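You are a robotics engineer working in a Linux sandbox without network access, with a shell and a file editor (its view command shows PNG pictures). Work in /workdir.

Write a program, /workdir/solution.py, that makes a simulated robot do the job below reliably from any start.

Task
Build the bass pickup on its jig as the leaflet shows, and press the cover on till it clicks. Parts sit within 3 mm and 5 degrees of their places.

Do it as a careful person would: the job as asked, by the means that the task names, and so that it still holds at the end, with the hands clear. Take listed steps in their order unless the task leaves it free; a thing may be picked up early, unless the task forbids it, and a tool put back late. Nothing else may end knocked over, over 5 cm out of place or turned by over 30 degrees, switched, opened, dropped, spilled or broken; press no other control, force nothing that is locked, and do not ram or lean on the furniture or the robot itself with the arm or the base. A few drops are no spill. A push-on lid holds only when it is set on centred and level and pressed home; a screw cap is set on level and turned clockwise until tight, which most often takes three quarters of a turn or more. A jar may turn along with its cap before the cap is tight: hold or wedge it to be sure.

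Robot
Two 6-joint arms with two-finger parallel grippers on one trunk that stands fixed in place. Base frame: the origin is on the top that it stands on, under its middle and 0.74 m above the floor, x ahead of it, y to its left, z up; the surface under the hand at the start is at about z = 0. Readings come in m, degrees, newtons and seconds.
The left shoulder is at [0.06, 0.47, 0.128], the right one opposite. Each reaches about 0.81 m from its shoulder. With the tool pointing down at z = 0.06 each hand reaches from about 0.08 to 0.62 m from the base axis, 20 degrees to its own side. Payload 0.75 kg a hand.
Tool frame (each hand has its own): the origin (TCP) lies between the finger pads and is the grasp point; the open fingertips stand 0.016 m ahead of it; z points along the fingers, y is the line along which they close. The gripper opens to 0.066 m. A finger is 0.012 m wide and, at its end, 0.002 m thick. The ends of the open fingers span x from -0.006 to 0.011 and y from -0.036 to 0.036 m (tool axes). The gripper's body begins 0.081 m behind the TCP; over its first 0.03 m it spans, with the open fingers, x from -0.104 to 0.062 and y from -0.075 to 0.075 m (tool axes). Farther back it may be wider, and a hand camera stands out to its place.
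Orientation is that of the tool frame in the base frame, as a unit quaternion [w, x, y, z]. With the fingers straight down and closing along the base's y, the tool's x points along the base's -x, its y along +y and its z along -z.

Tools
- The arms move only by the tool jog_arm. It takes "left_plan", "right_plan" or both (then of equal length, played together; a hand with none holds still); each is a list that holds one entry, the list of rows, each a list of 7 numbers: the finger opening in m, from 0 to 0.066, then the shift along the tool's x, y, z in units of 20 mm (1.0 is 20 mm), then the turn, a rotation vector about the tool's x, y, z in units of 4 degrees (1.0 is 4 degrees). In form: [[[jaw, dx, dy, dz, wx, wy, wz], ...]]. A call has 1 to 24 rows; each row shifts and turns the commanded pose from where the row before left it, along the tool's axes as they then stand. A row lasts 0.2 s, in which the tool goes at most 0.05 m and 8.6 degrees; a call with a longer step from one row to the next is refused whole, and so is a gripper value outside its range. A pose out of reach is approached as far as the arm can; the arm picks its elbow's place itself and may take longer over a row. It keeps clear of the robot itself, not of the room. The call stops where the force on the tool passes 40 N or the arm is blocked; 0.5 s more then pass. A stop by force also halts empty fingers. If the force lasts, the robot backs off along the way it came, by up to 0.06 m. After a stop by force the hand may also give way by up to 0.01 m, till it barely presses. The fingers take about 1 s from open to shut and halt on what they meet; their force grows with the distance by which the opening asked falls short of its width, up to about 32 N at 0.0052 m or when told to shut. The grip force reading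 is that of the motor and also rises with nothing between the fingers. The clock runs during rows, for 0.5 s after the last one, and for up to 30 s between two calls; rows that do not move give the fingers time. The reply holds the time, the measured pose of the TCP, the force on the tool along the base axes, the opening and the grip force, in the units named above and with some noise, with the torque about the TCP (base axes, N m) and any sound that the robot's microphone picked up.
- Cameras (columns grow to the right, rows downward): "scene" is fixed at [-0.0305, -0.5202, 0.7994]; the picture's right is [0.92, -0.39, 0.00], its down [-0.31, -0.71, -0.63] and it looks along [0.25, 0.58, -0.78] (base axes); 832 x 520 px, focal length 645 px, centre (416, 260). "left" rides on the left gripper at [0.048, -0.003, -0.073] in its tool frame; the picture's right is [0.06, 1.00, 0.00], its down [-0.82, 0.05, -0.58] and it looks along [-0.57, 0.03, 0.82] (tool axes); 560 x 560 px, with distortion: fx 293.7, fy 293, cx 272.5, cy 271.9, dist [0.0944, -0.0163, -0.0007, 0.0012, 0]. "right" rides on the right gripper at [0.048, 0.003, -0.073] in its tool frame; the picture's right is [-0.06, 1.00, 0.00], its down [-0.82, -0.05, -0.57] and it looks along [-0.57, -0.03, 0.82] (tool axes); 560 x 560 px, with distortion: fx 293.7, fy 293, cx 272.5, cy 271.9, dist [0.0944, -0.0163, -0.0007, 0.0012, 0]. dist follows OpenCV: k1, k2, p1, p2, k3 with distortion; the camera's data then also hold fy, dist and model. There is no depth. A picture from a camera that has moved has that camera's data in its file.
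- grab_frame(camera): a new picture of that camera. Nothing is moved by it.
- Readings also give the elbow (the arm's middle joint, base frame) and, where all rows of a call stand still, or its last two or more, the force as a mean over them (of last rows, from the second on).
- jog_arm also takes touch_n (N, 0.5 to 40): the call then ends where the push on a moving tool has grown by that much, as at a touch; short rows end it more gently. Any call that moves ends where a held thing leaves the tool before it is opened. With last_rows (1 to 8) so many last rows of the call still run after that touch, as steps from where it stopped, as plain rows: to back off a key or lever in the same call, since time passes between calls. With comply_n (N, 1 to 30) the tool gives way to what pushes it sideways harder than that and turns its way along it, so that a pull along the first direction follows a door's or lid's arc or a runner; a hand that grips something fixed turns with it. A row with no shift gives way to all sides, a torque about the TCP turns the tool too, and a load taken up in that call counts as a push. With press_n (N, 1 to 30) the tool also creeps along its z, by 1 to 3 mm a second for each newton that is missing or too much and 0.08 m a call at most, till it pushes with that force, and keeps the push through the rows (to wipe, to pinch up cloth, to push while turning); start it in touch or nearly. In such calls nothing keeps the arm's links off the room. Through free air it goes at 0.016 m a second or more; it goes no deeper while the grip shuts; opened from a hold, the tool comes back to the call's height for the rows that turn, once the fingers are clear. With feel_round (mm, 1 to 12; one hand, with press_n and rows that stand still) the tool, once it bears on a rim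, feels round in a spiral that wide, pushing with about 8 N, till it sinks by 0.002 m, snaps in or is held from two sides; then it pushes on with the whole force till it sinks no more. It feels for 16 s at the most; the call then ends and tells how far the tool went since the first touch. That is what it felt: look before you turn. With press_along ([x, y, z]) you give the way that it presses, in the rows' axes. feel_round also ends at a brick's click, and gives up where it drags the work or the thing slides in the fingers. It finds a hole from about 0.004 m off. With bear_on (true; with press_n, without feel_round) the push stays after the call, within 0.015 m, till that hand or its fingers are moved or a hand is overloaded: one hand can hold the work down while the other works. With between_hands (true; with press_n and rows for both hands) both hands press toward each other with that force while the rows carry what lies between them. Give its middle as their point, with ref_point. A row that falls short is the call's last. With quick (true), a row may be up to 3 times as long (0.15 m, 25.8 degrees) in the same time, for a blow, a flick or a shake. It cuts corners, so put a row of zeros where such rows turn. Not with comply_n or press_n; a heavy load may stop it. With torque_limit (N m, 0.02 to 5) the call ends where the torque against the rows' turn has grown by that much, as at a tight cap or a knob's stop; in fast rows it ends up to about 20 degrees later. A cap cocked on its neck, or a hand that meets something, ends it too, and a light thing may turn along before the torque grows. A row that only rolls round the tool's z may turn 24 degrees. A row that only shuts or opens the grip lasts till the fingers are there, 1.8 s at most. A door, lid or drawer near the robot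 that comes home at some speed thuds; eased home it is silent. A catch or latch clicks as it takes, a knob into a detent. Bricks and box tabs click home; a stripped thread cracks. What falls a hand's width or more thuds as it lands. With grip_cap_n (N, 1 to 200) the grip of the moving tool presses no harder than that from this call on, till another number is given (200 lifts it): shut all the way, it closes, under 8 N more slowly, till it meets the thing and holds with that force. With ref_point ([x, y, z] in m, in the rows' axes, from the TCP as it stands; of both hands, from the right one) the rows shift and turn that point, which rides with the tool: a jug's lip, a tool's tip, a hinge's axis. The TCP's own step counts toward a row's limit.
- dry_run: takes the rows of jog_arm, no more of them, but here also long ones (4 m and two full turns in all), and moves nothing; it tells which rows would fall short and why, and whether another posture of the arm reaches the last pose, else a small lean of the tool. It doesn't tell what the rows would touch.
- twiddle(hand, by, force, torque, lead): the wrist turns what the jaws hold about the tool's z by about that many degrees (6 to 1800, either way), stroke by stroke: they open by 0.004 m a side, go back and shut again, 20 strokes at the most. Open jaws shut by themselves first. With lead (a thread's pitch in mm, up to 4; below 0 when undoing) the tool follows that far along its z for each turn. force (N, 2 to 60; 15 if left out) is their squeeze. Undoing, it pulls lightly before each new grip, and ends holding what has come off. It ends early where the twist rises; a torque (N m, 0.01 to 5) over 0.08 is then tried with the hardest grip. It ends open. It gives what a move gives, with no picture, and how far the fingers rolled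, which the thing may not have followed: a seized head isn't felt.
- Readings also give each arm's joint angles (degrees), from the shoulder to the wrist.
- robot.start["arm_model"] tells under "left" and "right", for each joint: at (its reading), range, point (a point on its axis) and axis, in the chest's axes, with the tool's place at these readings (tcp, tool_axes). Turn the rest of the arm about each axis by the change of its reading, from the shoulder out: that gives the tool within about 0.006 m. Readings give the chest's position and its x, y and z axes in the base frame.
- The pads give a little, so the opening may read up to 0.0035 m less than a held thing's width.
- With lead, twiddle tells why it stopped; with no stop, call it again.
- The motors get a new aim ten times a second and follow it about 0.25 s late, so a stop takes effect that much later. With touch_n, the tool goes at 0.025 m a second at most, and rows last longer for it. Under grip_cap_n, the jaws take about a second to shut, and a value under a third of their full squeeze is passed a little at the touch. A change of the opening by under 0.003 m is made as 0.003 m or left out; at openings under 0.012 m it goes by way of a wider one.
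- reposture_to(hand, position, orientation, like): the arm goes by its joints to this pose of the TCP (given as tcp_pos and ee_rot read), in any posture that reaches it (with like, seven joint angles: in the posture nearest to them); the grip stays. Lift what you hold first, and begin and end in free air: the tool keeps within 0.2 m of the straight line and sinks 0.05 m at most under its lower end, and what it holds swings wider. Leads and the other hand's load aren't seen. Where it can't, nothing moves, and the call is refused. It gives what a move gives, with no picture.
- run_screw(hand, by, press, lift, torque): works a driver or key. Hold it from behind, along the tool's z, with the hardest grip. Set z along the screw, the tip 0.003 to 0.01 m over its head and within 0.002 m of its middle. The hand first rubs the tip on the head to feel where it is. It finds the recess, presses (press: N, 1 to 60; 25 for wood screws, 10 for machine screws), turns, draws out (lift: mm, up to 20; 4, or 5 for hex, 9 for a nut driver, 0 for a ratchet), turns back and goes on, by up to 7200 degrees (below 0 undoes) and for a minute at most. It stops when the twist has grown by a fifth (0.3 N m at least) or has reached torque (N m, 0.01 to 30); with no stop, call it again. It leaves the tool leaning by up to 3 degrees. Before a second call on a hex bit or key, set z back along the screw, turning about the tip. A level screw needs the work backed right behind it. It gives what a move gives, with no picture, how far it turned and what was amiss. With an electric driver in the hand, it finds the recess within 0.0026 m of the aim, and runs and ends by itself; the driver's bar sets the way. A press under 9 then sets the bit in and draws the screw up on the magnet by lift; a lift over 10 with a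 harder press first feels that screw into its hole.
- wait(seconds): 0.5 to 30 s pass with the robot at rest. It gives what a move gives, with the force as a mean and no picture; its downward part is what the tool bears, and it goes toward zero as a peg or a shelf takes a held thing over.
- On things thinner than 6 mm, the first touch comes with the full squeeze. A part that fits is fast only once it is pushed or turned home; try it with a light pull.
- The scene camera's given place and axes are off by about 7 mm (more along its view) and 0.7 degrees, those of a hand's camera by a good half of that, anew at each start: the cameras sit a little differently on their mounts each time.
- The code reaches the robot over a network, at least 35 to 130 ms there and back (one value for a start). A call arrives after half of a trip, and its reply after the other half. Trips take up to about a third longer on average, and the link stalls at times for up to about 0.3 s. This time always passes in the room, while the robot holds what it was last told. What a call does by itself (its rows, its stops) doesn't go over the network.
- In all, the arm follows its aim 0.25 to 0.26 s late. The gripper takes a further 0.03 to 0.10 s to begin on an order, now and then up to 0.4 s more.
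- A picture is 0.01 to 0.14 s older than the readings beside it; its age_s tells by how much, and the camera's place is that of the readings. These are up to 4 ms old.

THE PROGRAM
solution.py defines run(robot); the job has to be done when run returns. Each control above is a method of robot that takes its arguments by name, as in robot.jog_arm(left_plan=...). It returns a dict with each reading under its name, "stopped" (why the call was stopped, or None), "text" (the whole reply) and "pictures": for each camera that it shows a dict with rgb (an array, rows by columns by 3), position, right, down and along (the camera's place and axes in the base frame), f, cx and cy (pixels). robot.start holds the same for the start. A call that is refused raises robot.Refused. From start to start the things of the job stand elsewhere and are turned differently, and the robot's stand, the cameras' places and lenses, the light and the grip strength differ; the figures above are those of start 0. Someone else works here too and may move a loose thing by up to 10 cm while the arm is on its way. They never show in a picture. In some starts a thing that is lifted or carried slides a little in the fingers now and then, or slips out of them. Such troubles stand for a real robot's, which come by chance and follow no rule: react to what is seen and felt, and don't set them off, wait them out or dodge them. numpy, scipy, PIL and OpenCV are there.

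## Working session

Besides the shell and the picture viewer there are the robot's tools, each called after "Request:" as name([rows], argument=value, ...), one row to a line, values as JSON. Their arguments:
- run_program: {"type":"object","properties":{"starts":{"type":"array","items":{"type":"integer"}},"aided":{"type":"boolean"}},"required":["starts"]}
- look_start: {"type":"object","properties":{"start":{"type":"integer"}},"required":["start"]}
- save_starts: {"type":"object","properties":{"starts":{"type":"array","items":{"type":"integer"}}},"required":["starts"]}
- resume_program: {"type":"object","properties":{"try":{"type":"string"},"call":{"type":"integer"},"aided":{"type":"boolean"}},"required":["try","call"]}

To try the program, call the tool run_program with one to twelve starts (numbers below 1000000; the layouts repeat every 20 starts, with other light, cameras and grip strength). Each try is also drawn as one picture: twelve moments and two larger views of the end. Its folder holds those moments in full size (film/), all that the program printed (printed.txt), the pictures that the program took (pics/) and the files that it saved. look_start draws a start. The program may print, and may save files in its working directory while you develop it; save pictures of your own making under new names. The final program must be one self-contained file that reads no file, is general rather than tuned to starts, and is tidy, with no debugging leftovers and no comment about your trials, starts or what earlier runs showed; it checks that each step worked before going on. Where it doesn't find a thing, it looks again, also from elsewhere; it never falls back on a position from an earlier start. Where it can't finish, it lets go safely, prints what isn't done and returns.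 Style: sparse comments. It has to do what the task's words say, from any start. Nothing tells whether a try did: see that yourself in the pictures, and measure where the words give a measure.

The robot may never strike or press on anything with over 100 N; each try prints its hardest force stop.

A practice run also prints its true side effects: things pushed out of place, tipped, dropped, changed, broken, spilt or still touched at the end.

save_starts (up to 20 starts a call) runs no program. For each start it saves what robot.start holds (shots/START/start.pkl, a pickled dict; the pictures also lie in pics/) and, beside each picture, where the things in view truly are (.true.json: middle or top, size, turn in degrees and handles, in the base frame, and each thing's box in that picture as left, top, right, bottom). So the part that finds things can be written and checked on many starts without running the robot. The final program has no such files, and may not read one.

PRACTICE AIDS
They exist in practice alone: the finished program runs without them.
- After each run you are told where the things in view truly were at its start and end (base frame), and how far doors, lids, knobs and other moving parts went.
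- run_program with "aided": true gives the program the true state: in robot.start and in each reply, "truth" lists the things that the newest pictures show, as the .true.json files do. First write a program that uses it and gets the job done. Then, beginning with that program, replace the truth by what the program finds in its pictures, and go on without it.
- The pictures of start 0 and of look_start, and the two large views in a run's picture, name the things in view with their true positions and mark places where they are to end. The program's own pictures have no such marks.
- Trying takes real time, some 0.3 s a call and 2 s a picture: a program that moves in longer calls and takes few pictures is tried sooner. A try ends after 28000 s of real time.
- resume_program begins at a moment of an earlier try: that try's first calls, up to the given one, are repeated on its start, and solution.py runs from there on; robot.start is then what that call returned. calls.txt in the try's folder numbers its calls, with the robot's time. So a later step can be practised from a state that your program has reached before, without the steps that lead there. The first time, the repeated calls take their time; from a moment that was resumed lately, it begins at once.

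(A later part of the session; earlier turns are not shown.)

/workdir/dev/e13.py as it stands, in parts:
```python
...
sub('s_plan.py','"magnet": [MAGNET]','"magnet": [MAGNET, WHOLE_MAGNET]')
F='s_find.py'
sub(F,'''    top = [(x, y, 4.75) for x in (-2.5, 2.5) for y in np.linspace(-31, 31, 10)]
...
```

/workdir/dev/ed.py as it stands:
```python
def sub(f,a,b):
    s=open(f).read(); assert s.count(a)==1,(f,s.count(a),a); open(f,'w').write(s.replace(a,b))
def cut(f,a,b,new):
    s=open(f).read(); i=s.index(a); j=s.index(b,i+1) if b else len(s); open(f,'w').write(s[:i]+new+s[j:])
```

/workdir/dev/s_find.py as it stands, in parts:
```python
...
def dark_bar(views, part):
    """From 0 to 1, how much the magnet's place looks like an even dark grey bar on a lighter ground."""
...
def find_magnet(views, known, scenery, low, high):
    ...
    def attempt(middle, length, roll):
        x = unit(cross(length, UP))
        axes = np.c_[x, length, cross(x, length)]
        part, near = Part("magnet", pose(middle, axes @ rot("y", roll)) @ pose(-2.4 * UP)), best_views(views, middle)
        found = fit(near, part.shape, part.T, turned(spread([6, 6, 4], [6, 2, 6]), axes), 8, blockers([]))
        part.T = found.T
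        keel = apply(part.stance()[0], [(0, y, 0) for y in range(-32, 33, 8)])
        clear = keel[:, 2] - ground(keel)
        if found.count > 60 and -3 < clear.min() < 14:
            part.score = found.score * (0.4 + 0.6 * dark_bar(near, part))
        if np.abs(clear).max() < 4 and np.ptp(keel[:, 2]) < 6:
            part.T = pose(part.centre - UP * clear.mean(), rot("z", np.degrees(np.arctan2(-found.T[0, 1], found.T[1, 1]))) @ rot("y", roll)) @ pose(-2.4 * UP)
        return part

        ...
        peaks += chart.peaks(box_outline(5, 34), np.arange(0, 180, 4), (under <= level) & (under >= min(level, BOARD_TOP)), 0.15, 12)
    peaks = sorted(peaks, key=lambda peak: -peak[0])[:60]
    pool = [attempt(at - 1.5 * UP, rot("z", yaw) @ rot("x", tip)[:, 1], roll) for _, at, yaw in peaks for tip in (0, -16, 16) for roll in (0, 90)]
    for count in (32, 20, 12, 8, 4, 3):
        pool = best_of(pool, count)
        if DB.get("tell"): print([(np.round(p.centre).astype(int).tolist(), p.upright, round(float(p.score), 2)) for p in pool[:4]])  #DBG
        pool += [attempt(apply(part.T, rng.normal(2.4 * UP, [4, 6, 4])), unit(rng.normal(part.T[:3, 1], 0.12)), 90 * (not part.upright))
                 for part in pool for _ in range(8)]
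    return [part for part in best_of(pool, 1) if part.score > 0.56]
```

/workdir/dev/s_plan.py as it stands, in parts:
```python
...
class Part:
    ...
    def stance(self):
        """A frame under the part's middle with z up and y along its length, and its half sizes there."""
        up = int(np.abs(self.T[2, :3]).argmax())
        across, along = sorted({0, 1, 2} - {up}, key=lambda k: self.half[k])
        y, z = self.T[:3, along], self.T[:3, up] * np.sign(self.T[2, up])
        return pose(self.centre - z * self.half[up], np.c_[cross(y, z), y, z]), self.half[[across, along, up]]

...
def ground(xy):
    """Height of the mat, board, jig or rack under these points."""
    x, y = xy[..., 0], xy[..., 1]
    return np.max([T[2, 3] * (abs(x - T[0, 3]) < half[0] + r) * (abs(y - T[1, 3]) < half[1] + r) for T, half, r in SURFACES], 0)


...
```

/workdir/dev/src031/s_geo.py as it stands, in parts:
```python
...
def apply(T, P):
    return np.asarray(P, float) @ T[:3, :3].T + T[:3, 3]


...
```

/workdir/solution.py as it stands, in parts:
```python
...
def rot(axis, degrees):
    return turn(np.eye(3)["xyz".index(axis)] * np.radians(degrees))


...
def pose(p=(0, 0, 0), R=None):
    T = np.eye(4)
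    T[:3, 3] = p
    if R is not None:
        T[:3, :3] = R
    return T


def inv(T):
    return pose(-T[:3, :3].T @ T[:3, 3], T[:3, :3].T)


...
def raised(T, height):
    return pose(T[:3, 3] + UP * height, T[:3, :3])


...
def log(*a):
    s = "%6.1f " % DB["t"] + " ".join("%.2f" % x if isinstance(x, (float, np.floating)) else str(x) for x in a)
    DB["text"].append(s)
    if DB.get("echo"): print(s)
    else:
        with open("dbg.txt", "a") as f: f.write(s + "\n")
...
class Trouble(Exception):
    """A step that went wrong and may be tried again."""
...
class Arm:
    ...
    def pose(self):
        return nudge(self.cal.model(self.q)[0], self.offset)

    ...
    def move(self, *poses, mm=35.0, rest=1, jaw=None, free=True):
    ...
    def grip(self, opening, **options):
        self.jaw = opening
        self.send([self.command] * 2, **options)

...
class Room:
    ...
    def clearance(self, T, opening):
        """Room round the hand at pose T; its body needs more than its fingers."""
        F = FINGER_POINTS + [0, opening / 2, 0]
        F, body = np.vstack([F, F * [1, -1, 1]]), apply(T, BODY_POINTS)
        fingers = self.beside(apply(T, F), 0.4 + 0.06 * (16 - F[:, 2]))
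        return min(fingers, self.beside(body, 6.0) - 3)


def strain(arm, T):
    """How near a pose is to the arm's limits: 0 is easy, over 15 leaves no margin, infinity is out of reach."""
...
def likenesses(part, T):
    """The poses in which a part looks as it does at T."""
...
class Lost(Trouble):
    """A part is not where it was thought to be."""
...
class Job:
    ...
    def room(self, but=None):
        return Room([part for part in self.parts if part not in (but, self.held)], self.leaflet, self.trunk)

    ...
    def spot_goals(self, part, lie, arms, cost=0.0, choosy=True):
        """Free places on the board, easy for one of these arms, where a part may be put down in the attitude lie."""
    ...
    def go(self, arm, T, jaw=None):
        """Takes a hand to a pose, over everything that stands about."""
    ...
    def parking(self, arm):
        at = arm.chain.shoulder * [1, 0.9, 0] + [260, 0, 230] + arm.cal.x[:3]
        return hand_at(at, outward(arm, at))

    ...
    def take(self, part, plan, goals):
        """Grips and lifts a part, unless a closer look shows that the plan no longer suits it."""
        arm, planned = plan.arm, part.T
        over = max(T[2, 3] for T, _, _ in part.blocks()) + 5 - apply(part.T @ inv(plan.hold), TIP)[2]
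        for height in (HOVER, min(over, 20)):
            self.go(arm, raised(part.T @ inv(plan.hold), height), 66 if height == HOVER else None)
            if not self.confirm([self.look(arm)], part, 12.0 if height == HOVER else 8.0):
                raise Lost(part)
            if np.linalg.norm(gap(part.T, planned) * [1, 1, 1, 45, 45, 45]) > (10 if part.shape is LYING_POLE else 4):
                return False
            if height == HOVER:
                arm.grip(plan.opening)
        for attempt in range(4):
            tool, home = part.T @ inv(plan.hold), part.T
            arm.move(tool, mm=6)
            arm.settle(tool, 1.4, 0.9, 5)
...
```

```bash
cd /workdir/dev; cat > e14.py <<'EOF'
from ed import *
F='s_find.py'
sub(F,'''        keel = apply(part.stance()[0], [(0, y, 0) for y in range(-32, 33, 8)])
        clear = keel[:, 2] - ground(keel)
        if found.count > 60 and -3 < clear.min() < 14:
''','''        left, keel, right = (apply(part.stance()[0], [(x, y, 0) for y in range(-32, 33, 8)]) for x in (-9, 0, 9))
        clear = keel[:, 2] - ground(keel)
        # The shaded side of a step looks much like it
        if found.count > 60 and -3 < clear.min() < 14 and (ground(left) == ground(right)).mean() > 0.4:
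''')
sub(F,'part.score > 0.56]','part.score > 0.53]')
EOF
python e14.py; (python t24.py 0 9 10 11 12 13 5 > o1.txt & python t24.py 1 2 3 4 14 8 6 > o2.txt; wait); cat o1.txt o2.txt | grep -B1 "^3"| grep -v "^--" | sed 's/np\.//g; s/array//g' | cut -c1-130
```

```text
[([14, 94, 30], False_, 0.8), ([-27, -13, 33], True_, 0.53), ([-27, -6, 33], True_, 0.48)]
31_120 154 5 26s [(([13.79, 94.08, 30.3 ]), False_, ([-0.27,  0.9 , -0.35]), float64(0.8), 1.0)]
[([2, 24, 42], False_, 0.82), ([130, 153, 35], False_, 0.61), ([129, 169, 38], False_, 0.61)]
32_120 171 5 30s [(([ 1.53, 24.1 , 41.86]), False_, ([-0.48,  0.87,  0.11]), float64(0.82), 1.0)]
[([11, 147, 18], False_, 0.8), ([12, 151, 18], False_, 0.76), ([12, 155, 22], False_, 0.63)]
32_109 275 5 35s [(([ 10.78, 147.25,  18.39]), False_, ([-0.19, -0.98,  0.  ]), float64(0.8), 0.81)]
[([30, 196, 25], True_, 0.54), ([28, 197, 32], False_, 0.46), ([31, 195, 18], False_, 0.45)]
32_109 128 5 25s [(([ 29.63, 195.67,  25.39]), True_, ([ 0.01,  1.  , -0.01]), float64(0.54), 0.9)]
[([1, 20, 38], True_, 0.92), ([4, 20, 36], False_, 0.67), ([-1, 22, 41], False_, 0.49)]
32_139 142 5 32s [(([ 1.27, 20.46, 38.4 ]), True_, ([-0.05, -0.99, -0.1 ]), float64(0.92), 1.0)]
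[([25, 174, 21], True_, 0.73), ([133, 240, 29], False_, 0.4), ([25, 171, 19], True_, 0.39)]
32_120 109 5 28s [(([ 24.95, 174.31,  21.26]), True_, ([-0.04, -0.98, -0.19]), float64(0.73), 1.0)]
[([14, 94, 30], False_, 0.83), ([12, 98, 29], False_, 0.7), ([14, 101, 37], False_, 0.62)]
31_120 324 20 56s [(([13.68, 94.36, 30.45]), False_, ([-0.27,  0.9 , -0.34]), float64(0.83), 1.0)]
[([0, 37, 41], True_, 0.89), ([-4, 38, 36], False_, 0.72), ([0, 46, 41], True_, 0.69)]
31_131 145 5 29s [(([-0.29, 37.19, 40.91]), True_, ([0.  , 1.  , 0.01]), float64(0.89), 1.0)]
[([25, 180, 24], True_, 0.57), ([23, 180, 15], True_, 0.5), ([23, 178, 31], True_, 0.37)]
31_139 147 5 26s [(([ 25.36, 180.09,  24.4 ]), True_, ([-0.06,  0.97,  0.24]), float64(0.57), 0.98)]
[([14, 88, 29], True_, 0.67), ([19, 86, 28], True_, 0.32), ([-27, 9, 33], True_, 0.26)]
31_121 139 5 31s [(([14.37, 87.6 , 28.81]), True_, ([-0.01,  0.92, -0.38]), float64(0.67), 1.0)]
[([111, 46, 15], True_, 0.86), ([112, 47, 20], True_, 0.56), ([112, 47, 25], False_, 0.55)]
31_121 376 5 38s [(([110.92,  45.97,  15.4 ]), True_, ([-0.49,  0.87,  0.  ]), float64(0.86), 1.0)]
[([80, 50, 15], True_, 0.78), ([-25, 23, 52], False_, 0.65), ([81, 50, 20], True_, 0.61)]
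32_139 1404 5 30s [(([80.14, 49.77, 15.4 ]), True_, ([-0.5 ,  0.87,  0.  ]), float64(0.78), 1.0)]
[([273, 216, 2], True_, 0.5), ([233, -216, 2], True_, 0.48), ([254, -216, 2], True_, 0.45)]
31_139 165 20 57s []
[([0, 37, 40], True_, 0.89), ([-4, 36, 36], False_, 0.58), ([187, -158, 16], True_, 0.53)]
31_131 165 19 54s [(([-0.27, 37.  , 40.28]), True_, ([0.  , 1.  , 0.03]), float64(0.89), 1.0)]
```

```bash
cd /workdir/dev; python - <<'EOF'
from ed import *
sub('s_find.py','''found.score * (0.4 + 0.6 * dark_bar(near, part))''','''found.score * (0.4 + 0.6 * dark_bar(near, part)) * (1 if part.upright else 0.8)''')
EOF
./mk; cat x7.py >> ../solution.py; python -m py_compile ../solution.py
```

```text
2031 ../solution.py
```

Request:
run_program(starts=[120,139,109,104,113,106])

```text
start 120: the program ran to its end; ended at 263 s after 133 calls; force stops 0; side effects: none; picture: runs/033_start120/film.png
truly, at the start (base frame, m): pickup baseplate middle [0.206, 0.21, 0.027], turned -90.0 degrees; bar magnet middle [0.281, 0.21, 0.023], turned -90.0 degrees; pickup coil middle [0.376, -0.058, 0.019], turned 179.0 degrees; pickup coil middle [0.378, 0.072, 0.019], turned 76.0 degrees; pole piece middle [0.122, -0.152, 0.01], turned -112.0 degrees; pole piece middle [0.163, -0.157, 0.023], turned 127.0 degrees; pole piece middle [0.268, 0.121, 0.023], turned -24.0 degrees; pole piece middle [0.151, -0.263, 0.01], turned 145.0 degrees; pole piece middle [0.141, 0.128, 0.01], turned -85.0 degrees; pole piece middle [0.137, -0.205, 0.01], turned -171.0 degrees; pole piece middle [0.277, -0.137, 0.023], turned 17.0 degrees; pole piece middle [0.144, -0.237, 0.01], turned 33.0 degrees; pickup cover middle [0.345, -0.233, 0.023], turned -2.0 degrees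; pickup jig middle [0.251, 0.005, 0.026], turned -90.0 degrees; pickup work board middle [0.276, 0.005, 0.011], turned -90.0 degrees; bass pickup leaflet middle [0.537, 0.02, 0.133], turned -89.0 degrees
truly, at the end (base frame, m): pickup baseplate middle [0.251, 0.005, 0.037], turned -90.0 degrees; bar magnet middle [0.251, 0.006, 0.035], turned -90.0 degrees; pickup coil middle [0.376, -0.058, 0.019], turned 179.0 degrees; pickup coil middle [0.378, 0.072, 0.019], turned 77.0 degrees; pole piece middle [0.122, -0.152, 0.01], turned -112.0 degrees; pole piece middle [0.163, -0.157, 0.023], turned 128.0 degrees; pole piece middle [0.268, 0.121, 0.023], turned -24.0 degrees; pole piece middle [0.151, -0.263, 0.01], turned 145.0 degrees; pole piece middle [0.141, 0.128, 0.01], turned -85.0 degrees; pole piece middle [0.137, -0.205, 0.01], turned -171.0 degrees; pole piece middle [0.277, -0.137, 0.023], turned 17.0 degrees; pole piece middle [0.144, -0.237, 0.01], turned 33.0 degrees; pickup cover middle [0.345, -0.233, 0.023], turned -2.0 degrees; flannel middle [0.365, 0.433, 0.02], its own corners [[0.36, 0.536, 0.001], [0.299, 0.426, 0.002], [0.37, 0.309, 0.014], [0.435, 0.53, 0.001]], 30% lying open; sanding block middle [0.626, -0.445, 0.015], turned -15.0 degrees; tall glass middle [0.614, -0.624, 0.075], turned -90.0 degrees
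Not done: 2 of 2 coil not in place, 8 of 8 pole not in place, 1 of 1 cover not in place, cover not clicked on

start 139: the program ran to its end; ended at 252 s after 130 calls; force stops 0; side effects: none; picture: runs/033_start139/film.png
truly, at the start (base frame, m): pickup baseplate middle [0.206, 0.21, 0.027], turned -90.0 degrees; bar magnet middle [0.281, 0.21, 0.023], turned -90.0 degrees; pickup coil middle [0.375, 0.239, 0.019], turned -73.0 degrees; pickup coil middle [0.37, -0.039, 0.019], turned 18.0 degrees; pole piece middle [0.218, -0.089, 0.023], turned 18.0 degrees; pole piece middle [0.182, 0.046, 0.023], turned 4.0 degrees; pole piece middle [0.254, -0.098, 0.023], turned -61.0 degrees; pole piece middle [0.29, -0.252, 0.023], turned -110.0 degrees; pole piece middle [0.12, -0.186, 0.01], turned -21.0 degrees; pole piece middle [0.171, 0.124, 0.023], turned 113.0 degrees; pole piece middle [0.106, -0.159, 0.01], turned -46.0 degrees; pole piece middle [0.175, -0.235, 0.023], turned -164.0 degrees; pickup cover middle [0.38, -0.195, 0.023], turned -3.0 degrees; pickup jig middle [0.251, 0.005, 0.026], turned -90.0 degrees; pickup work board middle [0.276, 0.005, 0.011], turned -90.0 degrees; bass pickup leaflet middle [0.536, 0.005, 0.133], turned -90.0 degrees
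truly, at the end (base frame, m): pickup baseplate middle [0.251, 0.005, 0.037], turned -90.0 degrees; bar magnet middle [0.25, 0.004, 0.035], turned -90.0 degrees; pickup coil middle [0.375, 0.239, 0.019], turned -73.0 degrees; pickup coil middle [0.37, -0.039, 0.019], turned 18.0 degrees; pole piece middle [0.218, -0.089, 0.023], turned 18.0 degrees; pole piece middle [0.182, 0.046, 0.023], turned 4.0 degrees; pole piece middle [0.254, -0.098, 0.023], turned -61.0 degrees; pole piece middle [0.29, -0.252, 0.023], turned -110.0 degrees; pole piece middle [0.12, -0.186, 0.01], turned -21.0 degrees; pole piece middle [0.171, 0.124, 0.023], turned 113.0 degrees; pole piece middle [0.106, -0.159, 0.01], turned -46.0 degrees; pole piece middle [0.175, -0.235, 0.023], turned -164.0 degrees; pickup cover middle [0.38, -0.195, 0.023], turned -3.0 degrees; flannel middle [0.365, 0.433, 0.02], its own corners [[0.36, 0.536, 0.001], [0.299, 0.426, 0.002], [0.37, 0.309, 0.014], [0.435, 0.53, 0.001]], 30% lying open; sanding block middle [0.626, -0.445, 0.015], turned -15.0 degrees; tall glass middle [0.615, -0.623, 0.075], turned -90.0 degrees
Not done: 2 of 2 coil not in place, 8 of 8 pole not in place, 1 of 1 cover not in place, cover not clicked on

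start 109: the program ran to its end; ended at 441 s after 230 calls; force stops 0; side effects: none; picture: runs/033_start109/film.png
truly, at the start (base frame, m): pickup baseplate middle [0.106, 0.16, 0.027], turned -90.0 degrees; bar magnet middle [0.181, 0.16, 0.023], turned -90.0 degrees; pickup coil middle [0.211, 0.071, 0.019], turned 170.0 degrees; pickup coil middle [0.282, -0.048, 0.019], turned 108.0 degrees; pole piece middle [0.005, -0.195, 0.01], turned -76.0 degrees; pole piece middle [0.119, -0.151, 0.023], turned -56.0 degrees; pole piece middle [0.051, -0.175, 0.005], turned -90.0 degrees; pole piece middle [0.183, -0.255, 0.023], turned 97.0 degrees; pole piece middle [0.015, -0.237, 0.01], turned 41.0 degrees; pole piece middle [0.083, -0.176, 0.023], turned -158.0 degrees; pole piece middle [0.045, -0.244, 0.01], turned -93.0 degrees; pole piece middle [0.142, -0.324, 0.023], turned 2.0 degrees; pickup cover middle [0.232, -0.339, 0.02], turned 54.0 degrees; flannel middle [0.265, 0.383, 0.02], its own corners [[0.26, 0.486, 0.001], [0.199, 0.376, 0.002], [0.27, 0.259, 0.014], [0.335, 0.48, 0.001]], 30% lying open; glue bottle middle [0.536, 0.685, 0.088], turned -70.0 degrees; bass pickup leaflet middle [0.427, -0.056, 0.133], turned -90.0 degrees
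truly, at the end (base frame, m): pickup baseplate middle [0.151, -0.045, 0.037], turned -90.0 degrees; bar magnet middle [0.151, -0.044, 0.036], turned -89.0 degrees; pickup coil middle [0.211, 0.071, 0.019], turned 170.0 degrees; pickup coil middle [0.282, -0.048, 0.019], turned 108.0 degrees; pole piece middle [0.005, -0.195, 0.01], turned -76.0 degrees; pole piece middle [0.119, -0.151, 0.023], turned -56.0 degrees; pole piece middle [0.051, -0.175, 0.005], turned -90.0 degrees; pole piece middle [0.183, -0.255, 0.023], turned 97.0 degrees; pole piece middle [0.015, -0.237, 0.01], turned 41.0 degrees; pole piece middle [0.083, -0.176, 0.023], turned -158.0 degrees; pole piece middle [0.045, -0.244, 0.01], turned -93.0 degrees; pole piece middle [0.142, -0.324, 0.023], turned 2.0 degrees; pickup cover middle [0.232, -0.339, 0.02], turned 54.0 degrees; flannel middle [0.265, 0.383, 0.02], its own corners [[0.26, 0.486, 0.001], [0.199, 0.376, 0.002], [0.27, 0.259, 0.014], [0.335, 0.48, 0.001]], 30% lying open; sanding block middle [0.526, -0.495, 0.015], turned -15.0 degrees; tall glass middle [0.515, -0.673, 0.075], turned -90.0 degrees
Not done: 2 of 2 coil not in place, 8 of 8 pole not in place, 1 of 1 cover not in place, cover not clicked on

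start 104: the program ran to its end; ended at 305 s after 147 calls; force stops 0; side effects: none; picture: runs/033_start104/film.png
truly, at the start (base frame, m): pickup baseplate middle [0.206, 0.21, 0.027], turned -90.0 degrees; bar magnet middle [0.281, 0.21, 0.023], turned -90.0 degrees; pickup coil middle [0.483, 0.268, 0.006], turned -146.0 degrees; pickup coil middle [0.413, 0.092, 0.011], turned 92.0 degrees; pole piece middle [0.125, -0.151, 0.01], turned 175.0 degrees; pole piece middle [0.177, -0.116, 0.023], turned 61.0 degrees; pole piece middle [0.121, -0.128, 0.01], turned 92.0 degrees; pole piece middle [0.284, -0.177, 0.023], turned 64.0 degrees; pole piece middle [0.179, -0.051, 0.023], turned 59.0 degrees; pole piece middle [0.228, 0.126, 0.023], turned 45.0 degrees; pole piece middle [0.248, -0.202, 0.023], turned -90.0 degrees; pole piece middle [0.155, -0.244, 0.01], turned -114.0 degrees; pickup cover middle [0.34, -0.248, 0.023], turned -34.0 degrees; pickup jig middle [0.251, 0.005, 0.026], turned -90.0 degrees; pickup work board middle [0.276, 0.005, 0.011], turned -90.0 degrees; bass pickup leaflet middle [0.529, -0.003, 0.133], turned -91.0 degrees
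truly, at the end (base frame, m): pickup baseplate middle [0.251, 0.005, 0.037], turned -90.0 degrees; bar magnet middle [0.25, 0.005, 0.035], turned -90.0 degrees; pickup coil middle [0.483, 0.268, 0.006], turned -146.0 degrees; pickup coil middle [0.413, 0.092, 0.011], turned 92.0 degrees; pole piece middle [0.125, -0.151, 0.01], turned 175.0 degrees; pole piece middle [0.177, -0.116, 0.023], turned 61.0 degrees; pole piece middle [0.121, -0.128, 0.01], turned 92.0 degrees; pole piece middle [0.284, -0.177, 0.023], turned 64.0 degrees; pole piece middle [0.179, -0.051, 0.023], turned 59.0 degrees; pole piece middle [0.228, 0.126, 0.023], turned 45.0 degrees; pole piece middle [0.248, -0.202, 0.023], turned -90.0 degrees; pole piece middle [0.155, -0.244, 0.01], turned -114.0 degrees; pickup cover middle [0.34, -0.248, 0.023], turned -34.0 degrees; flannel middle [0.365, 0.433, 0.02], its own corners [[0.36, 0.536, 0.001], [0.299, 0.426, 0.002], [0.37, 0.309, 0.014], [0.435, 0.53, 0.001]], 30% lying open; art brush middle [0.629, -0.61, 0.125], turned 5.0 degrees; sanding block middle [0.626, -0.445, 0.015], turned -15.0 degrees
Not done: 2 of 2 coil not in place, 8 of 8 pole not in place, 1 of 1 cover not in place, cover not clicked on

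start 113: the program ran to its end; ended at 264 s after 127 calls; force stops 0; side effects: none; picture: runs/033_start113/film.png
truly, at the start (base frame, m): pickup baseplate middle [0.106, 0.21, 0.027], turned -90.0 degrees; bar magnet middle [0.181, 0.21, 0.023], turned -90.0 degrees; pickup coil middle [0.285, 0.25, 0.019], turned 171.0 degrees; pickup coil middle [0.281, -0.001, 0.019], turned 138.0 degrees; pole piece middle [0.025, 0.128, 0.01], turned -17.0 degrees; pole piece middle [0.081, -0.058, 0.023], turned 1.0 degrees; pole piece middle [0.073, -0.177, 0.023], turned 2.0 degrees; pole piece middle [0.162, -0.297, 0.01], turned -43.0 degrees; pole piece middle [0.074, -0.113, 0.023], turned -23.0 degrees; pole piece middle [0.141, -0.103, 0.023], turned -35.0 degrees; pole piece middle [0.178, -0.093, 0.023], turned -76.0 degrees; pole piece middle [0.153, -0.26, 0.023], turned 103.0 degrees; pickup cover middle [0.046, -0.291, 0.017], turned -176.0 degrees; bass pickup leaflet middle [0.436, 0.005, 0.133], turned -90.0 degrees; pickup jig middle [0.151, 0.005, 0.026], turned -90.0 degrees; pickup work board middle [0.176, 0.005, 0.011], turned -90.0 degrees
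truly, at the end (base frame, m): pickup baseplate middle [0.151, 0.005, 0.037], turned -90.0 degrees; bar magnet middle [0.15, 0.005, 0.036], turned -90.0 degrees; pickup coil middle [0.285, 0.25, 0.019], turned 171.0 degrees; pickup coil middle [0.281, -0.001, 0.019], turned 138.0 degrees; pole piece middle [0.025, 0.128, 0.01], turned -17.0 degrees; pole piece middle [0.081, -0.058, 0.023], turned 1.0 degrees; pole piece middle [0.073, -0.177, 0.023], turned 2.0 degrees; pole piece middle [0.162, -0.297, 0.01], turned -43.0 degrees; pole piece middle [0.074, -0.113, 0.023], turned -23.0 degrees; pole piece middle [0.141, -0.103, 0.023], turned -35.0 degrees; pole piece middle [0.178, -0.093, 0.023], turned -76.0 degrees; pole piece middle [0.153, -0.26, 0.023], turned 103.0 degrees; pickup cover middle [0.046, -0.291, 0.017], turned -176.0 degrees; flannel middle [0.265, 0.433, 0.02], its own corners [[0.26, 0.536, 0.001], [0.199, 0.426, 0.002], [0.27, 0.309, 0.014], [0.335, 0.53, 0.001]], 30% lying open; art brush middle [0.529, -0.61, 0.125], turned 5.0 degrees; sanding block middle [0.526, -0.445, 0.015], turned -15.0 degrees
Not done: 2 of 2 coil not in place, 8 of 8 pole not in place, 1 of 1 cover not in place, cover not clicked on

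start 106: the program ran to its end; ended at 270 s after 136 calls; force stops 0; side effects: none; picture: runs/033_start106/film.png
truly, at the start (base frame, m): pickup baseplate middle [0.206, 0.11, 0.027], turned -90.0 degrees; bar magnet middle [0.281, 0.11, 0.023], turned -90.0 degrees; pickup coil middle [0.354, 0.12, 0.019], turned -90.0 degrees; pickup coil middle [0.378, 0.011, 0.019], turned -108.0 degrees; pole piece middle [0.241, -0.199, 0.023], turned -28.0 degrees; pole piece middle [0.117, -0.272, 0.01], turned 94.0 degrees; pole piece middle [0.196, -0.207, 0.023], turned 66.0 degrees; pole piece middle [0.14, -0.378, 0.01], turned -82.0 degrees; pole piece middle [0.143, -0.249, 0.01], turned -54.0 degrees; pole piece middle [0.174, -0.249, 0.023], turned 134.0 degrees; pole piece middle [0.152, -0.29, 0.01], turned 148.0 degrees; pole piece middle [0.402, -0.346, 0.005], turned -88.0 degrees; pickup cover middle [0.351, -0.272, 0.023], turned 38.0 degrees; flannel middle [0.365, 0.333, 0.02], its own corners [[0.36, 0.436, 0.001], [0.299, 0.326, 0.002], [0.37, 0.209, 0.014], [0.435, 0.43, 0.001]], 30% lying open; glue bottle middle [0.636, 0.635, 0.088], turned -70.0 degrees; bass pickup leaflet middle [0.531, -0.126, 0.133], turned -85.0 degrees
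truly, at the end (base frame, m): pickup baseplate middle [0.251, -0.095, 0.037], turned -90.0 degrees; bar magnet middle [0.251, -0.094, 0.035], turned -90.0 degrees; pickup coil middle [0.354, 0.12, 0.019], turned -90.0 degrees; pickup coil middle [0.378, 0.011, 0.019], turned -108.0 degrees; pole piece middle [0.241, -0.199, 0.023], turned -28.0 degrees; pole piece middle [0.117, -0.272, 0.01], turned 94.0 degrees; pole piece middle [0.196, -0.207, 0.023], turned 66.0 degrees; pole piece middle [0.14, -0.378, 0.01], turned -82.0 degrees; pole piece middle [0.143, -0.249, 0.01], turned -54.0 degrees; pole piece middle [0.174, -0.249, 0.023], turned 134.0 degrees; pole piece middle [0.152, -0.29, 0.01], turned 148.0 degrees; pole piece middle [0.402, -0.346, 0.005], turned -88.0 degrees; pickup cover middle [0.351, -0.272, 0.023], turned 38.0 degrees; flannel middle [0.365, 0.333, 0.02], its own corners [[0.36, 0.436, 0.001], [0.299, 0.326, 0.002], [0.37, 0.209, 0.014], [0.435, 0.43, 0.001]], 30% lying open; bass pickup leaflet middle [0.531, -0.126, 0.133], turned -85.0 degrees; sanding block middle [0.626, -0.545, 0.015], turned -15.0 degrees
Not done: 2 of 2 coil not in place, 8 of 8 pole not in place, 1 of 1 cover not in place, cover not clicked on
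```

```bash
cd /workdir/dev; for s in 109 104; do ./lg 33_$s 100 2000 "  look\|settle\|  lower\|bearer\|reply\|held\|see [cp]\|STOCK" | cut -c1-120 | head -34; done
```

```text
 104.9   inspect baseplate 0.78 324 [-0.18  0.31  0.16 -0.14 -0.03 -0.09] [0.78 0.78 0.44]
 104.9 PLAN 1 magnet [ 30.44 205.47  23.83] right 2.23 to [ 0.   0.  32.9] hold [16.48 16.48 88.9 ]
 119.1   see magnet 0.77 102 [-0.13  0.13 -0.01 -0.2  -0.02  0.01]
 122.3   see magnet 0.79 79 [ 0.04  0.11  0.03 -0.19 -0.02 -0.29]
 127.6   grip magnet 9.60 [-0.07 -0.91 -1.13]
 131.2 INJECT magnet 0.04 [ 26.58 196.34  47.45]
 133.6 TROUBLE injected slip
 153.0   see magnet 0.50 312 [-2.68 -7.22 -0.08 -0.02  0.04 -0.38]
 246.4   see magnet 0.68 280 [ -2.75 -10.13   0.26   0.06  -0.05  -0.46]
 246.4 PLAN 1 magnet [ 27.85 195.27  23.66] right 2.74 to [ 0.   0.  32.9] hold [16.48 16.48 88.9 ]
 270.3   see magnet 0.80 59 [-0.06  0.3  -0.09 -0.12 -0.01 -0.19]
 273.2   see magnet 0.89 59 [ 0.12  0.51 -0.09 -0.13 -0.    0.38]
 278.4   grip magnet 9.60 [0.37 0.37 0.52]
 282.6 INJECT magnet 0.25 [ 20.71 148.14  50.53]
 285.0 TROUBLE injected slip
 303.8   see magnet 0.17 273 [-0.04  5.25  0.08  0.05  0.01  7.42]
 303.8 PLAN 1 magnet [  3.86 146.87  15.4 ] left 1.07 to [75. 60. 13.] hold [-10.99  10.99 -89.51]
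 336.7   see magnet 0.70 97 [ 0.41  0.22  0.02 -0.02  0.   -0.11]
 339.5   see magnet 0.76 97 [ 0.   -0.21 -0.03 -0.05  0.    0.06]
 347.2   grip magnet 9.60 [ 2.09 -0.43  0.34]
 361.7   before release True [ 0.32 -1.93  2.02  1.63  0.75  0.69] [2.02]
 367.0   see magnet 0.77 97 [ 0.42 -0.41  0.07 -0.02 -0.01  0.01]
 367.0 PLAN 1 magnet [75.74 57.66 15.47] right 0.97 to [ 0.   0.  32.9] hold [ 5.5   5.5  89.88]
 380.3   see magnet 0.58 97 [ 0.4   0.17 -0.06 -0.01  0.01 -0.48]
 383.3   see magnet 0.69 104 [-0.09  0.12  0.45 -0.08 -0.12 -0.47]
 391.4   grip magnet 9.60 [0.51 0.11 0.28]
 407.0   before release True [-0.75  1.21  3.36  5.26 -0.3   0.73] [0.6  6.12]
 420.2   before release True [-0.63  0.45  3.29  0.25  0.15 -0.04] [3.16 3.42]
 432.5   inspect magnet 0.94 104 [-0.2   0.94  0.29  0.48  0.03  0.7 ] [0.94 0.75]
 440.5 REAL 719 {'reposture_to': 1, 'jog_arm': 253, 'grab_frame': 75} cpu 181
 103.9   inspect baseplate 0.78 360 [ 0.08 -0.18  0.99  0.21 -0.11  0.15] [0.78 0.78 0.78]
 103.9 PLAN 1 magnet [ 30.41 205.49  23.41] left 0.17 to [ 0.   0.  32.9] hold [ -0.   0. -90.]
 108.2   see magnet 0.84 102 [ 0.07 -0.25  0.12 -0.04 -0.   -0.07]
 111.1   see magnet 0.77 104 [-0.74 -0.26  0.01  0.01 -0.   -0.06]
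 114.0   grip magnet 9.70 [ 0.11 -0.53 -1.16]
 117.8 INJECT magnet 0.06 [ 27.67 191.48  58.29]
 120.1 TROUBLE injected slip
 134.6   see magnet 0.48 267 [-1.61 -3.05 -0.14  0.03  0.04 -0.22]
 134.6   inspect coil 0.25 251 [ 0.66  0.13  5.41 -5.66  5.48 -0.08] [0.17 0.23 0.25]
 134.6 PLAN 1 magnet [ 28.86 191.3   22.82] left 0.42 to [ 0.   0.  32.9] hold [ -0.   0. -90.]
 167.7   see magnet 0.82 97 [-0.21  0.08  0.19 -0.08 -0.01  0.07]
 170.8   see magnet 0.73 104 [-0.84 -0.43  0.07 -0.07 -0.   -0.06]
 173.4   grip magnet 10.00 [-0.84 -2.3  -0.18]
 177.4 INJECT magnet 0.20 [ 20.35 152.07  57.39]
 179.7 TROUBLE injected slip
 192.8   see magnet 0.10 298 [-0.71  1.25 -0.04  0.02  0.01 -4.08]
 192.8   inspect coil 0.30 464 [-0.63 -0.14  5.09 -0.96 -4.44 -0.56] [0.36 0.29 0.3 ]
 192.8   inspect coil 0.15 696 [-1.03 -0.29  6.74 -5.4  -6.86 -0.61] [0.36 0.29 0.15]
 192.8 PLAN 1 magnet [ 19.96 153.3   21.47] left 0.20 to [ 0.   0.  32.9] hold [ -0.   0. -90.]
 224.7   see magnet 0.09 104 [ 2.25 -0.4  -0.01  0.01  0.    7.81]
 224.7 TROUBLE the magnet is not where it should be
 237.4   see magnet 0.11 312 [ 1.55  3.78 -0.15  0.08  0.02  4.6 ]
 237.4   inspect coil 0.21 412 [-0.66  0.12  0.22 -2.26 -5.68 -0.46] [0.25 0.21 0.2 ]
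 237.4   inspect coil 0.25 464 [-0.2   0.68  1.73  2.2   4.49 -0.22] [0.29 0.24 0.25]
 237.4 PLAN 1 magnet [ 86.85 115.61  15.4 ] left 0.07 to [ 0.   0.  32.9] hold [ -0.   0. -90.]
 269.8   see magnet 0.71 104 [-0.04  0.1   0.22 -0.18 -0.07  0.67]
 272.7   see magnet 0.77 97 [-0.22 -1.43  0.16 -0.07 -0.04  0.08]
 275.5   grip magnet 9.70 [ 0.27 -0.28  0.1 ]
 289.3   before release True [-0.38 -0.02  1.73  0.23 -0.34  0.07] [1.61 1.85]
 300.9   inspect magnet 0.81 165 [-0.45 -0.94 -0.05 -1.17  1.1  -0.18] [0.81 0.69]
 305.4 REAL 606 {'reposture_to': 1, 'jog_arm': 156, 'grab_frame': 52} cpu 181
```

```bash
cd /workdir/dev; cat > x8.py <<'EOF'


Plain = Job


class Job(Plain):
    """fault injection: lets the magnet fall from a rolled hand until it has landed on its edge"""

    drops, toppled = 0, False

    def undone(self):
        rest = Plain.undone(self)
        if rest[0].kind == "coil":
            self.troubles = 99
        return rest

    def topple(self, arm, part):
        self.toppled = True
        log("TOPPLE", part.centre)
        Plain.topple(self, arm, part)

    def put(self, arm, goals, seat=None):
        if seat is not None and seat.kind == "magnet" and self.drops < 5 and not self.toppled:
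            self.drops += 1
            spot = self.spot_goals(self.held, np.eye(3), [arm])[0][1]
            tools = [raised(T @ pose(R=rot("y", roll)), 32) @ inv(self.hold) for T in likenesses(self.held, spot) for roll in (-48, 48, -40, 40)]
            self.go(arm, min(tools, key=lambda T: strain(arm, T)))
            log("INJECT", (arm.pose @ self.hold)[:3, 3])
            arm.grip(min(arm.width + 20, 66)); arm.grip(0)
            self.troubles -= 0.5
            raise Trouble("injected slip")
        return Plain.put(self, arm, goals, seat)
EOF
./mk; cat x8.py >> ../solution.py; python -m py_compile ../solution.py
```

```text
2031 ../solution.py
```

Request:
run_program(starts=[120,121,105,131])

```text
start 120: the program ran to its end; ended at 123 s after 72 calls; force stops 0; side effects: none; picture: runs/034_start120/film.png
truly, at the start (base frame, m): pickup baseplate middle [0.206, 0.21, 0.027], turned -90.0 degrees; bar magnet middle [0.281, 0.21, 0.023], turned -90.0 degrees; pickup coil middle [0.376, -0.058, 0.019], turned 179.0 degrees; pickup coil middle [0.378, 0.072, 0.019], turned 76.0 degrees; pole piece middle [0.122, -0.152, 0.01], turned -112.0 degrees; pole piece middle [0.163, -0.157, 0.023], turned 127.0 degrees; pole piece middle [0.268, 0.121, 0.023], turned -24.0 degrees; pole piece middle [0.151, -0.263, 0.01], turned 145.0 degrees; pole piece middle [0.141, 0.128, 0.01], turned -85.0 degrees; pole piece middle [0.137, -0.205, 0.01], turned -171.0 degrees; pole piece middle [0.277, -0.137, 0.023], turned 17.0 degrees; pole piece middle [0.144, -0.237, 0.01], turned 33.0 degrees; pickup cover middle [0.345, -0.233, 0.023], turned -2.0 degrees; pickup jig middle [0.251, 0.005, 0.026], turned -90.0 degrees; pickup work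 board middle [0.276, 0.005, 0.011], turned -90.0 degrees; bass pickup leaflet middle [0.537, 0.02, 0.133], turned -89.0 degrees
truly, at the end (base frame, m): pickup baseplate middle [0.251, 0.005, 0.037], turned -90.0 degrees; bar magnet middle [0.306, 0.162, 0.015], turned -1.0 degrees; pickup coil middle [0.376, -0.058, 0.019], turned 179.0 degrees; pickup coil middle [0.378, 0.072, 0.019], turned 76.0 degrees; pole piece middle [0.122, -0.152, 0.01], turned -112.0 degrees; pole piece middle [0.163, -0.157, 0.023], turned 127.0 degrees; pole piece middle [0.268, 0.121, 0.023], turned -24.0 degrees; pole piece middle [0.151, -0.263, 0.01], turned 145.0 degrees; pole piece middle [0.141, 0.128, 0.01], turned -85.0 degrees; pole piece middle [0.137, -0.205, 0.01], turned -171.0 degrees; pole piece middle [0.277, -0.137, 0.023], turned 17.0 degrees; pole piece middle [0.144, -0.237, 0.01], turned 33.0 degrees; pickup cover middle [0.345, -0.233, 0.023], turned -2.0 degrees; flannel middle [0.365, 0.433, 0.02], its own corners [[0.36, 0.536, 0.001], [0.299, 0.426, 0.002], [0.37, 0.309, 0.014], [0.435, 0.53, 0.001]], 30% lying open; sanding block middle [0.626, -0.445, 0.015], turned -15.0 degrees; tall glass middle [0.614, -0.624, 0.075], turned -90.0 degrees
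Stopped: SeedSequence expects int or sequence of ints for entropy not 1.5
Not done: 1 of 1 magnet not in place, 2 of 2 coil not in place, 8 of 8 pole not in place, 1 of 1 cover not in place, cover not clicked on

start 121: the program ran to its end; ended at 123 s after 73 calls; force stops 0; side effects: none; picture: runs/034_start121/film.png
truly, at the start (base frame, m): pickup baseplate middle [0.206, 0.21, 0.027], turned -90.0 degrees; bar magnet middle [0.281, 0.21, 0.023], turned -90.0 degrees; pickup coil middle [0.378, -0.069, 0.019], turned 56.0 degrees; pickup coil middle [0.318, 0.115, 0.019], turned -163.0 degrees; pole piece middle [0.179, -0.18, 0.023], turned 19.0 degrees; pole piece middle [0.28, -0.149, 0.023], turned -108.0 degrees; pole piece middle [0.128, -0.143, 0.01], turned -53.0 degrees; pole piece middle [0.286, -0.264, 0.023], turned 149.0 degrees; pole piece middle [0.224, 0.129, 0.023], turned 64.0 degrees; pole piece middle [0.277, -0.098, 0.023], turned 80.0 degrees; pole piece middle [0.153, 0.109, 0.01], turned -26.0 degrees; pole piece middle [0.144, -0.262, 0.01], turned 129.0 degrees; pickup cover middle [0.364, -0.201, 0.023], turned -36.0 degrees; pickup jig middle [0.251, 0.005, 0.026], turned -90.0 degrees; bass pickup leaflet middle [0.536, 0.005, 0.133], turned -90.0 degrees; pickup work board middle [0.276, 0.005, 0.011], turned -90.0 degrees
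truly, at the end (base frame, m): pickup baseplate middle [0.251, 0.005, 0.037], turned -90.0 degrees; bar magnet middle [0.248, 0.207, 0.015], turned -90.0 degrees; pickup coil middle [0.378, -0.069, 0.019], turned 56.0 degrees; pickup coil middle [0.318, 0.115, 0.019], turned -163.0 degrees; pole piece middle [0.179, -0.18, 0.023], turned 19.0 degrees; pole piece middle [0.28, -0.149, 0.023], turned -108.0 degrees; pole piece middle [0.128, -0.143, 0.01], turned -53.0 degrees; pole piece middle [0.286, -0.264, 0.023], turned 149.0 degrees; pole piece middle [0.224, 0.129, 0.023], turned 64.0 degrees; pole piece middle [0.277, -0.098, 0.023], turned 80.0 degrees; pole piece middle [0.153, 0.109, 0.01], turned -26.0 degrees; pole piece middle [0.144, -0.262, 0.01], turned 129.0 degrees; pickup cover middle [0.364, -0.201, 0.023], turned -36.0 degrees; flannel middle [0.365, 0.433, 0.02], its own corners [[0.36, 0.536, 0.001], [0.299, 0.426, 0.002], [0.37, 0.309, 0.014], [0.435, 0.53, 0.001]], 30% lying open; sanding block middle [0.626, -0.445, 0.015], turned -15.0 degrees; tall glass middle [0.614, -0.624, 0.075], turned -90.0 degrees
Stopped: SeedSequence expects int or sequence of ints for entropy not 1.5
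Not done: 1 of 1 magnet not in place, 2 of 2 coil not in place, 8 of 8 pole not in place, 1 of 1 cover not in place, cover not clicked on

start 105: the program ran to its end; ended at 123 s after 74 calls; force stops 0; side effects: none; picture: runs/034_start105/film.png
truly, at the start (base frame, m): pickup baseplate middle [0.156, 0.16, 0.027], turned -90.0 degrees; bar magnet middle [0.231, 0.16, 0.023], turned -90.0 degrees; pickup coil middle [0.304, 0.17, 0.019], turned -90.0 degrees; pickup coil middle [0.317, 0.059, 0.019], turned -91.0 degrees; pole piece middle [0.178, -0.142, 0.023], turned -156.0 degrees; pole piece middle [0.124, -0.224, 0.023], turned -34.0 degrees; pole piece middle [0.1, -0.25, 0.01], turned -55.0 degrees; pole piece middle [0.154, -0.288, 0.023], turned -90.0 degrees; pole piece middle [0.127, 0.004, 0.023], turned -30.0 degrees; pole piece middle [0.098, -0.205, 0.01], turned 58.0 degrees; pole piece middle [0.17, 0.053, 0.023], turned 35.0 degrees; pole piece middle [0.276, -0.331, 0.01], turned -14.0 degrees; pickup cover middle [0.169, -0.344, 0.018], turned -13.0 degrees; flannel middle [0.315, 0.383, 0.02], its own corners [[0.31, 0.486, 0.001], [0.249, 0.376, 0.002], [0.32, 0.259, 0.014], [0.385, 0.48, 0.001]], 30% lying open; glue bottle middle [0.586, 0.685, 0.088], turned -70.0 degrees; sanding block middle [0.576, -0.495, 0.015], turned -15.0 degrees
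truly, at the end (base frame, m): pickup baseplate middle [0.201, -0.045, 0.037], turned -90.0 degrees; bar magnet middle [0.198, 0.156, 0.015], turned -90.0 degrees; pickup coil middle [0.304, 0.17, 0.019], turned -90.0 degrees; pickup coil middle [0.317, 0.059, 0.019], turned -91.0 degrees; pole piece middle [0.178, -0.142, 0.023], turned -156.0 degrees; pole piece middle [0.124, -0.224, 0.023], turned -34.0 degrees; pole piece middle [0.1, -0.25, 0.01], turned -55.0 degrees; pole piece middle [0.154, -0.288, 0.023], turned -90.0 degrees; pole piece middle [0.127, 0.004, 0.023], turned -30.0 degrees; pole piece middle [0.098, -0.205, 0.01], turned 58.0 degrees; pole piece middle [0.17, 0.053, 0.023], turned 35.0 degrees; pole piece middle [0.276, -0.331, 0.01], turned -14.0 degrees; pickup cover middle [0.169, -0.344, 0.018], turned -13.0 degrees; flannel middle [0.315, 0.383, 0.02], its own corners [[0.31, 0.486, 0.001], [0.249, 0.376, 0.002], [0.32, 0.259, 0.014], [0.385, 0.48, 0.001]], 30% lying open; sanding block middle [0.576, -0.495, 0.015], turned -15.0 degrees; art brush middle [0.579, -0.66, 0.125], turned 5.0 degrees
Stopped: SeedSequence expects int or sequence of ints for entropy not 1.5
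Not done: 1 of 1 magnet not in place, 2 of 2 coil not in place, 8 of 8 pole not in place, 1 of 1 cover not in place, cover not clicked on

start 131: the program ran to its end; ended at 131 s after 77 calls; force stops 0; side effects: none; picture: runs/034_start131/film.png
truly, at the start (base frame, m): pickup baseplate middle [0.156, 0.11, 0.027], turned -90.0 degrees; bar magnet middle [0.231, 0.11, 0.023], turned -90.0 degrees; pickup coil middle [0.295, -0.047, 0.019], turned 132.0 degrees; pickup coil middle [0.295, 0.034, 0.019], turned 14.0 degrees; pole piece middle [0.092, -0.293, 0.01], turned -115.0 degrees; pole piece middle [0.225, -0.232, 0.023], turned 142.0 degrees; pole piece middle [0.221, 0.031, 0.023], turned 77.0 degrees; pole piece middle [0.223, -0.357, 0.023], turned 12.0 degrees; pole piece middle [0.182, -0.202, 0.023], turned 159.0 degrees; pole piece middle [0.056, -0.273, 0.01], turned -115.0 degrees; pole piece middle [0.13, -0.291, 0.023], turned -57.0 degrees; pole piece middle [0.335, -0.31, 0.023], turned -105.0 degrees; pickup cover middle [0.281, -0.275, 0.023], turned -90.0 degrees; bass pickup leaflet middle [0.475, -0.149, 0.133], turned -92.0 degrees; flannel middle [0.315, 0.333, 0.02], its own corners [[0.31, 0.436, 0.001], [0.249, 0.326, 0.002], [0.32, 0.209, 0.014], [0.385, 0.43, 0.001]], 30% lying open; glue bottle middle [0.586, 0.635, 0.088], turned -70.0 degrees
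truly, at the end (base frame, m): pickup baseplate middle [0.201, -0.095, 0.037], turned -90.0 degrees; bar magnet middle [0.196, 0.042, 0.015], turned -94.0 degrees; pickup coil middle [0.295, -0.047, 0.019], turned 132.0 degrees; pickup coil middle [0.295, 0.034, 0.019], turned 14.0 degrees; pole piece middle [0.092, -0.293, 0.01], turned -115.0 degrees; pole piece middle [0.225, -0.232, 0.023], turned 142.0 degrees; pole piece middle [0.221, 0.031, 0.023], turned 77.0 degrees; pole piece middle [0.223, -0.357, 0.023], turned 12.0 degrees; pole piece middle [0.182, -0.202, 0.023], turned 159.0 degrees; pole piece middle [0.056, -0.273, 0.01], turned -115.0 degrees; pole piece middle [0.13, -0.291, 0.023], turned -57.0 degrees; pole piece middle [0.335, -0.31, 0.023], turned -105.0 degrees; pickup cover middle [0.281, -0.275, 0.023], turned -90.0 degrees; flannel middle [0.315, 0.333, 0.02], its own corners [[0.31, 0.436, 0.001], [0.249, 0.326, 0.002], [0.32, 0.209, 0.014], [0.385, 0.43, 0.001]], 30% lying open; bass pickup leaflet middle [0.475, -0.149, 0.133], turned -92.0 degrees; sanding block middle [0.576, -0.545, 0.015], turned -15.0 degrees
Stopped: SeedSequence expects int or sequence of ints for entropy not 1.5
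Not done: 1 of 1 magnet not in place, 2 of 2 coil not in place, 8 of 8 pole not in place, 1 of 1 cover not in place, cover not clicked on
```

```bash
cd /workdir/dev; python - <<'EOF'
from ed import *
sub('x8.py','self.troubles -= 0.5','self.troubles -= self.drops % 2 == 0')
sub('x8.py','''            spot = self.spot_goals(self.held, np.eye(3), [arm])[0][1]
            tools = [raised(T @ pose(R=rot("y", roll)), 32) @ inv(self.hold) for T in likenesses(self.held, spot) for roll in (-48, 48, -40, 40)]
            self.go(arm, min(tools, key=lambda T: strain(arm, T)))
''','''            room = self.room()
            spots = [T for _, T, _ in self.spot_goals(self.held, np.eye(3), [arm], 0.0, False)]
            tools = [(h / 10, raised(T @ pose(R=rot("y", roll)), h) @ inv(self.hold)) for T in spots for roll in (-80, 80) for h in (50, 60, 70)]
            tools = [(c + strain(arm, T), T) for c, T in tools if room.clearance(T, 30) > 4]
            T = min(tools, key=lambda o: o[0])[1]
            arm.move(raised(arm.pose, 90)); arm.move(raised(T, 60), T, mm=20)
''')
sub('x8.py','''arm.grip(min(arm.width + 20, 66)); arm.grip(0)''','''arm.grip(66); arm.move(raised(T, 90)); arm.move(self.parking(arm)); arm.grip(0); self.held.T = T @ self.hold; part, self.held = self.held, None''')
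sub('x8.py','''raise Trouble("injected slip")''','''raise Lost(part)''')
EOF
./mk; cat x8.py >> ../solution.py; python -m py_compile ../solution.py
```

```text
2031 ../solution.py
```

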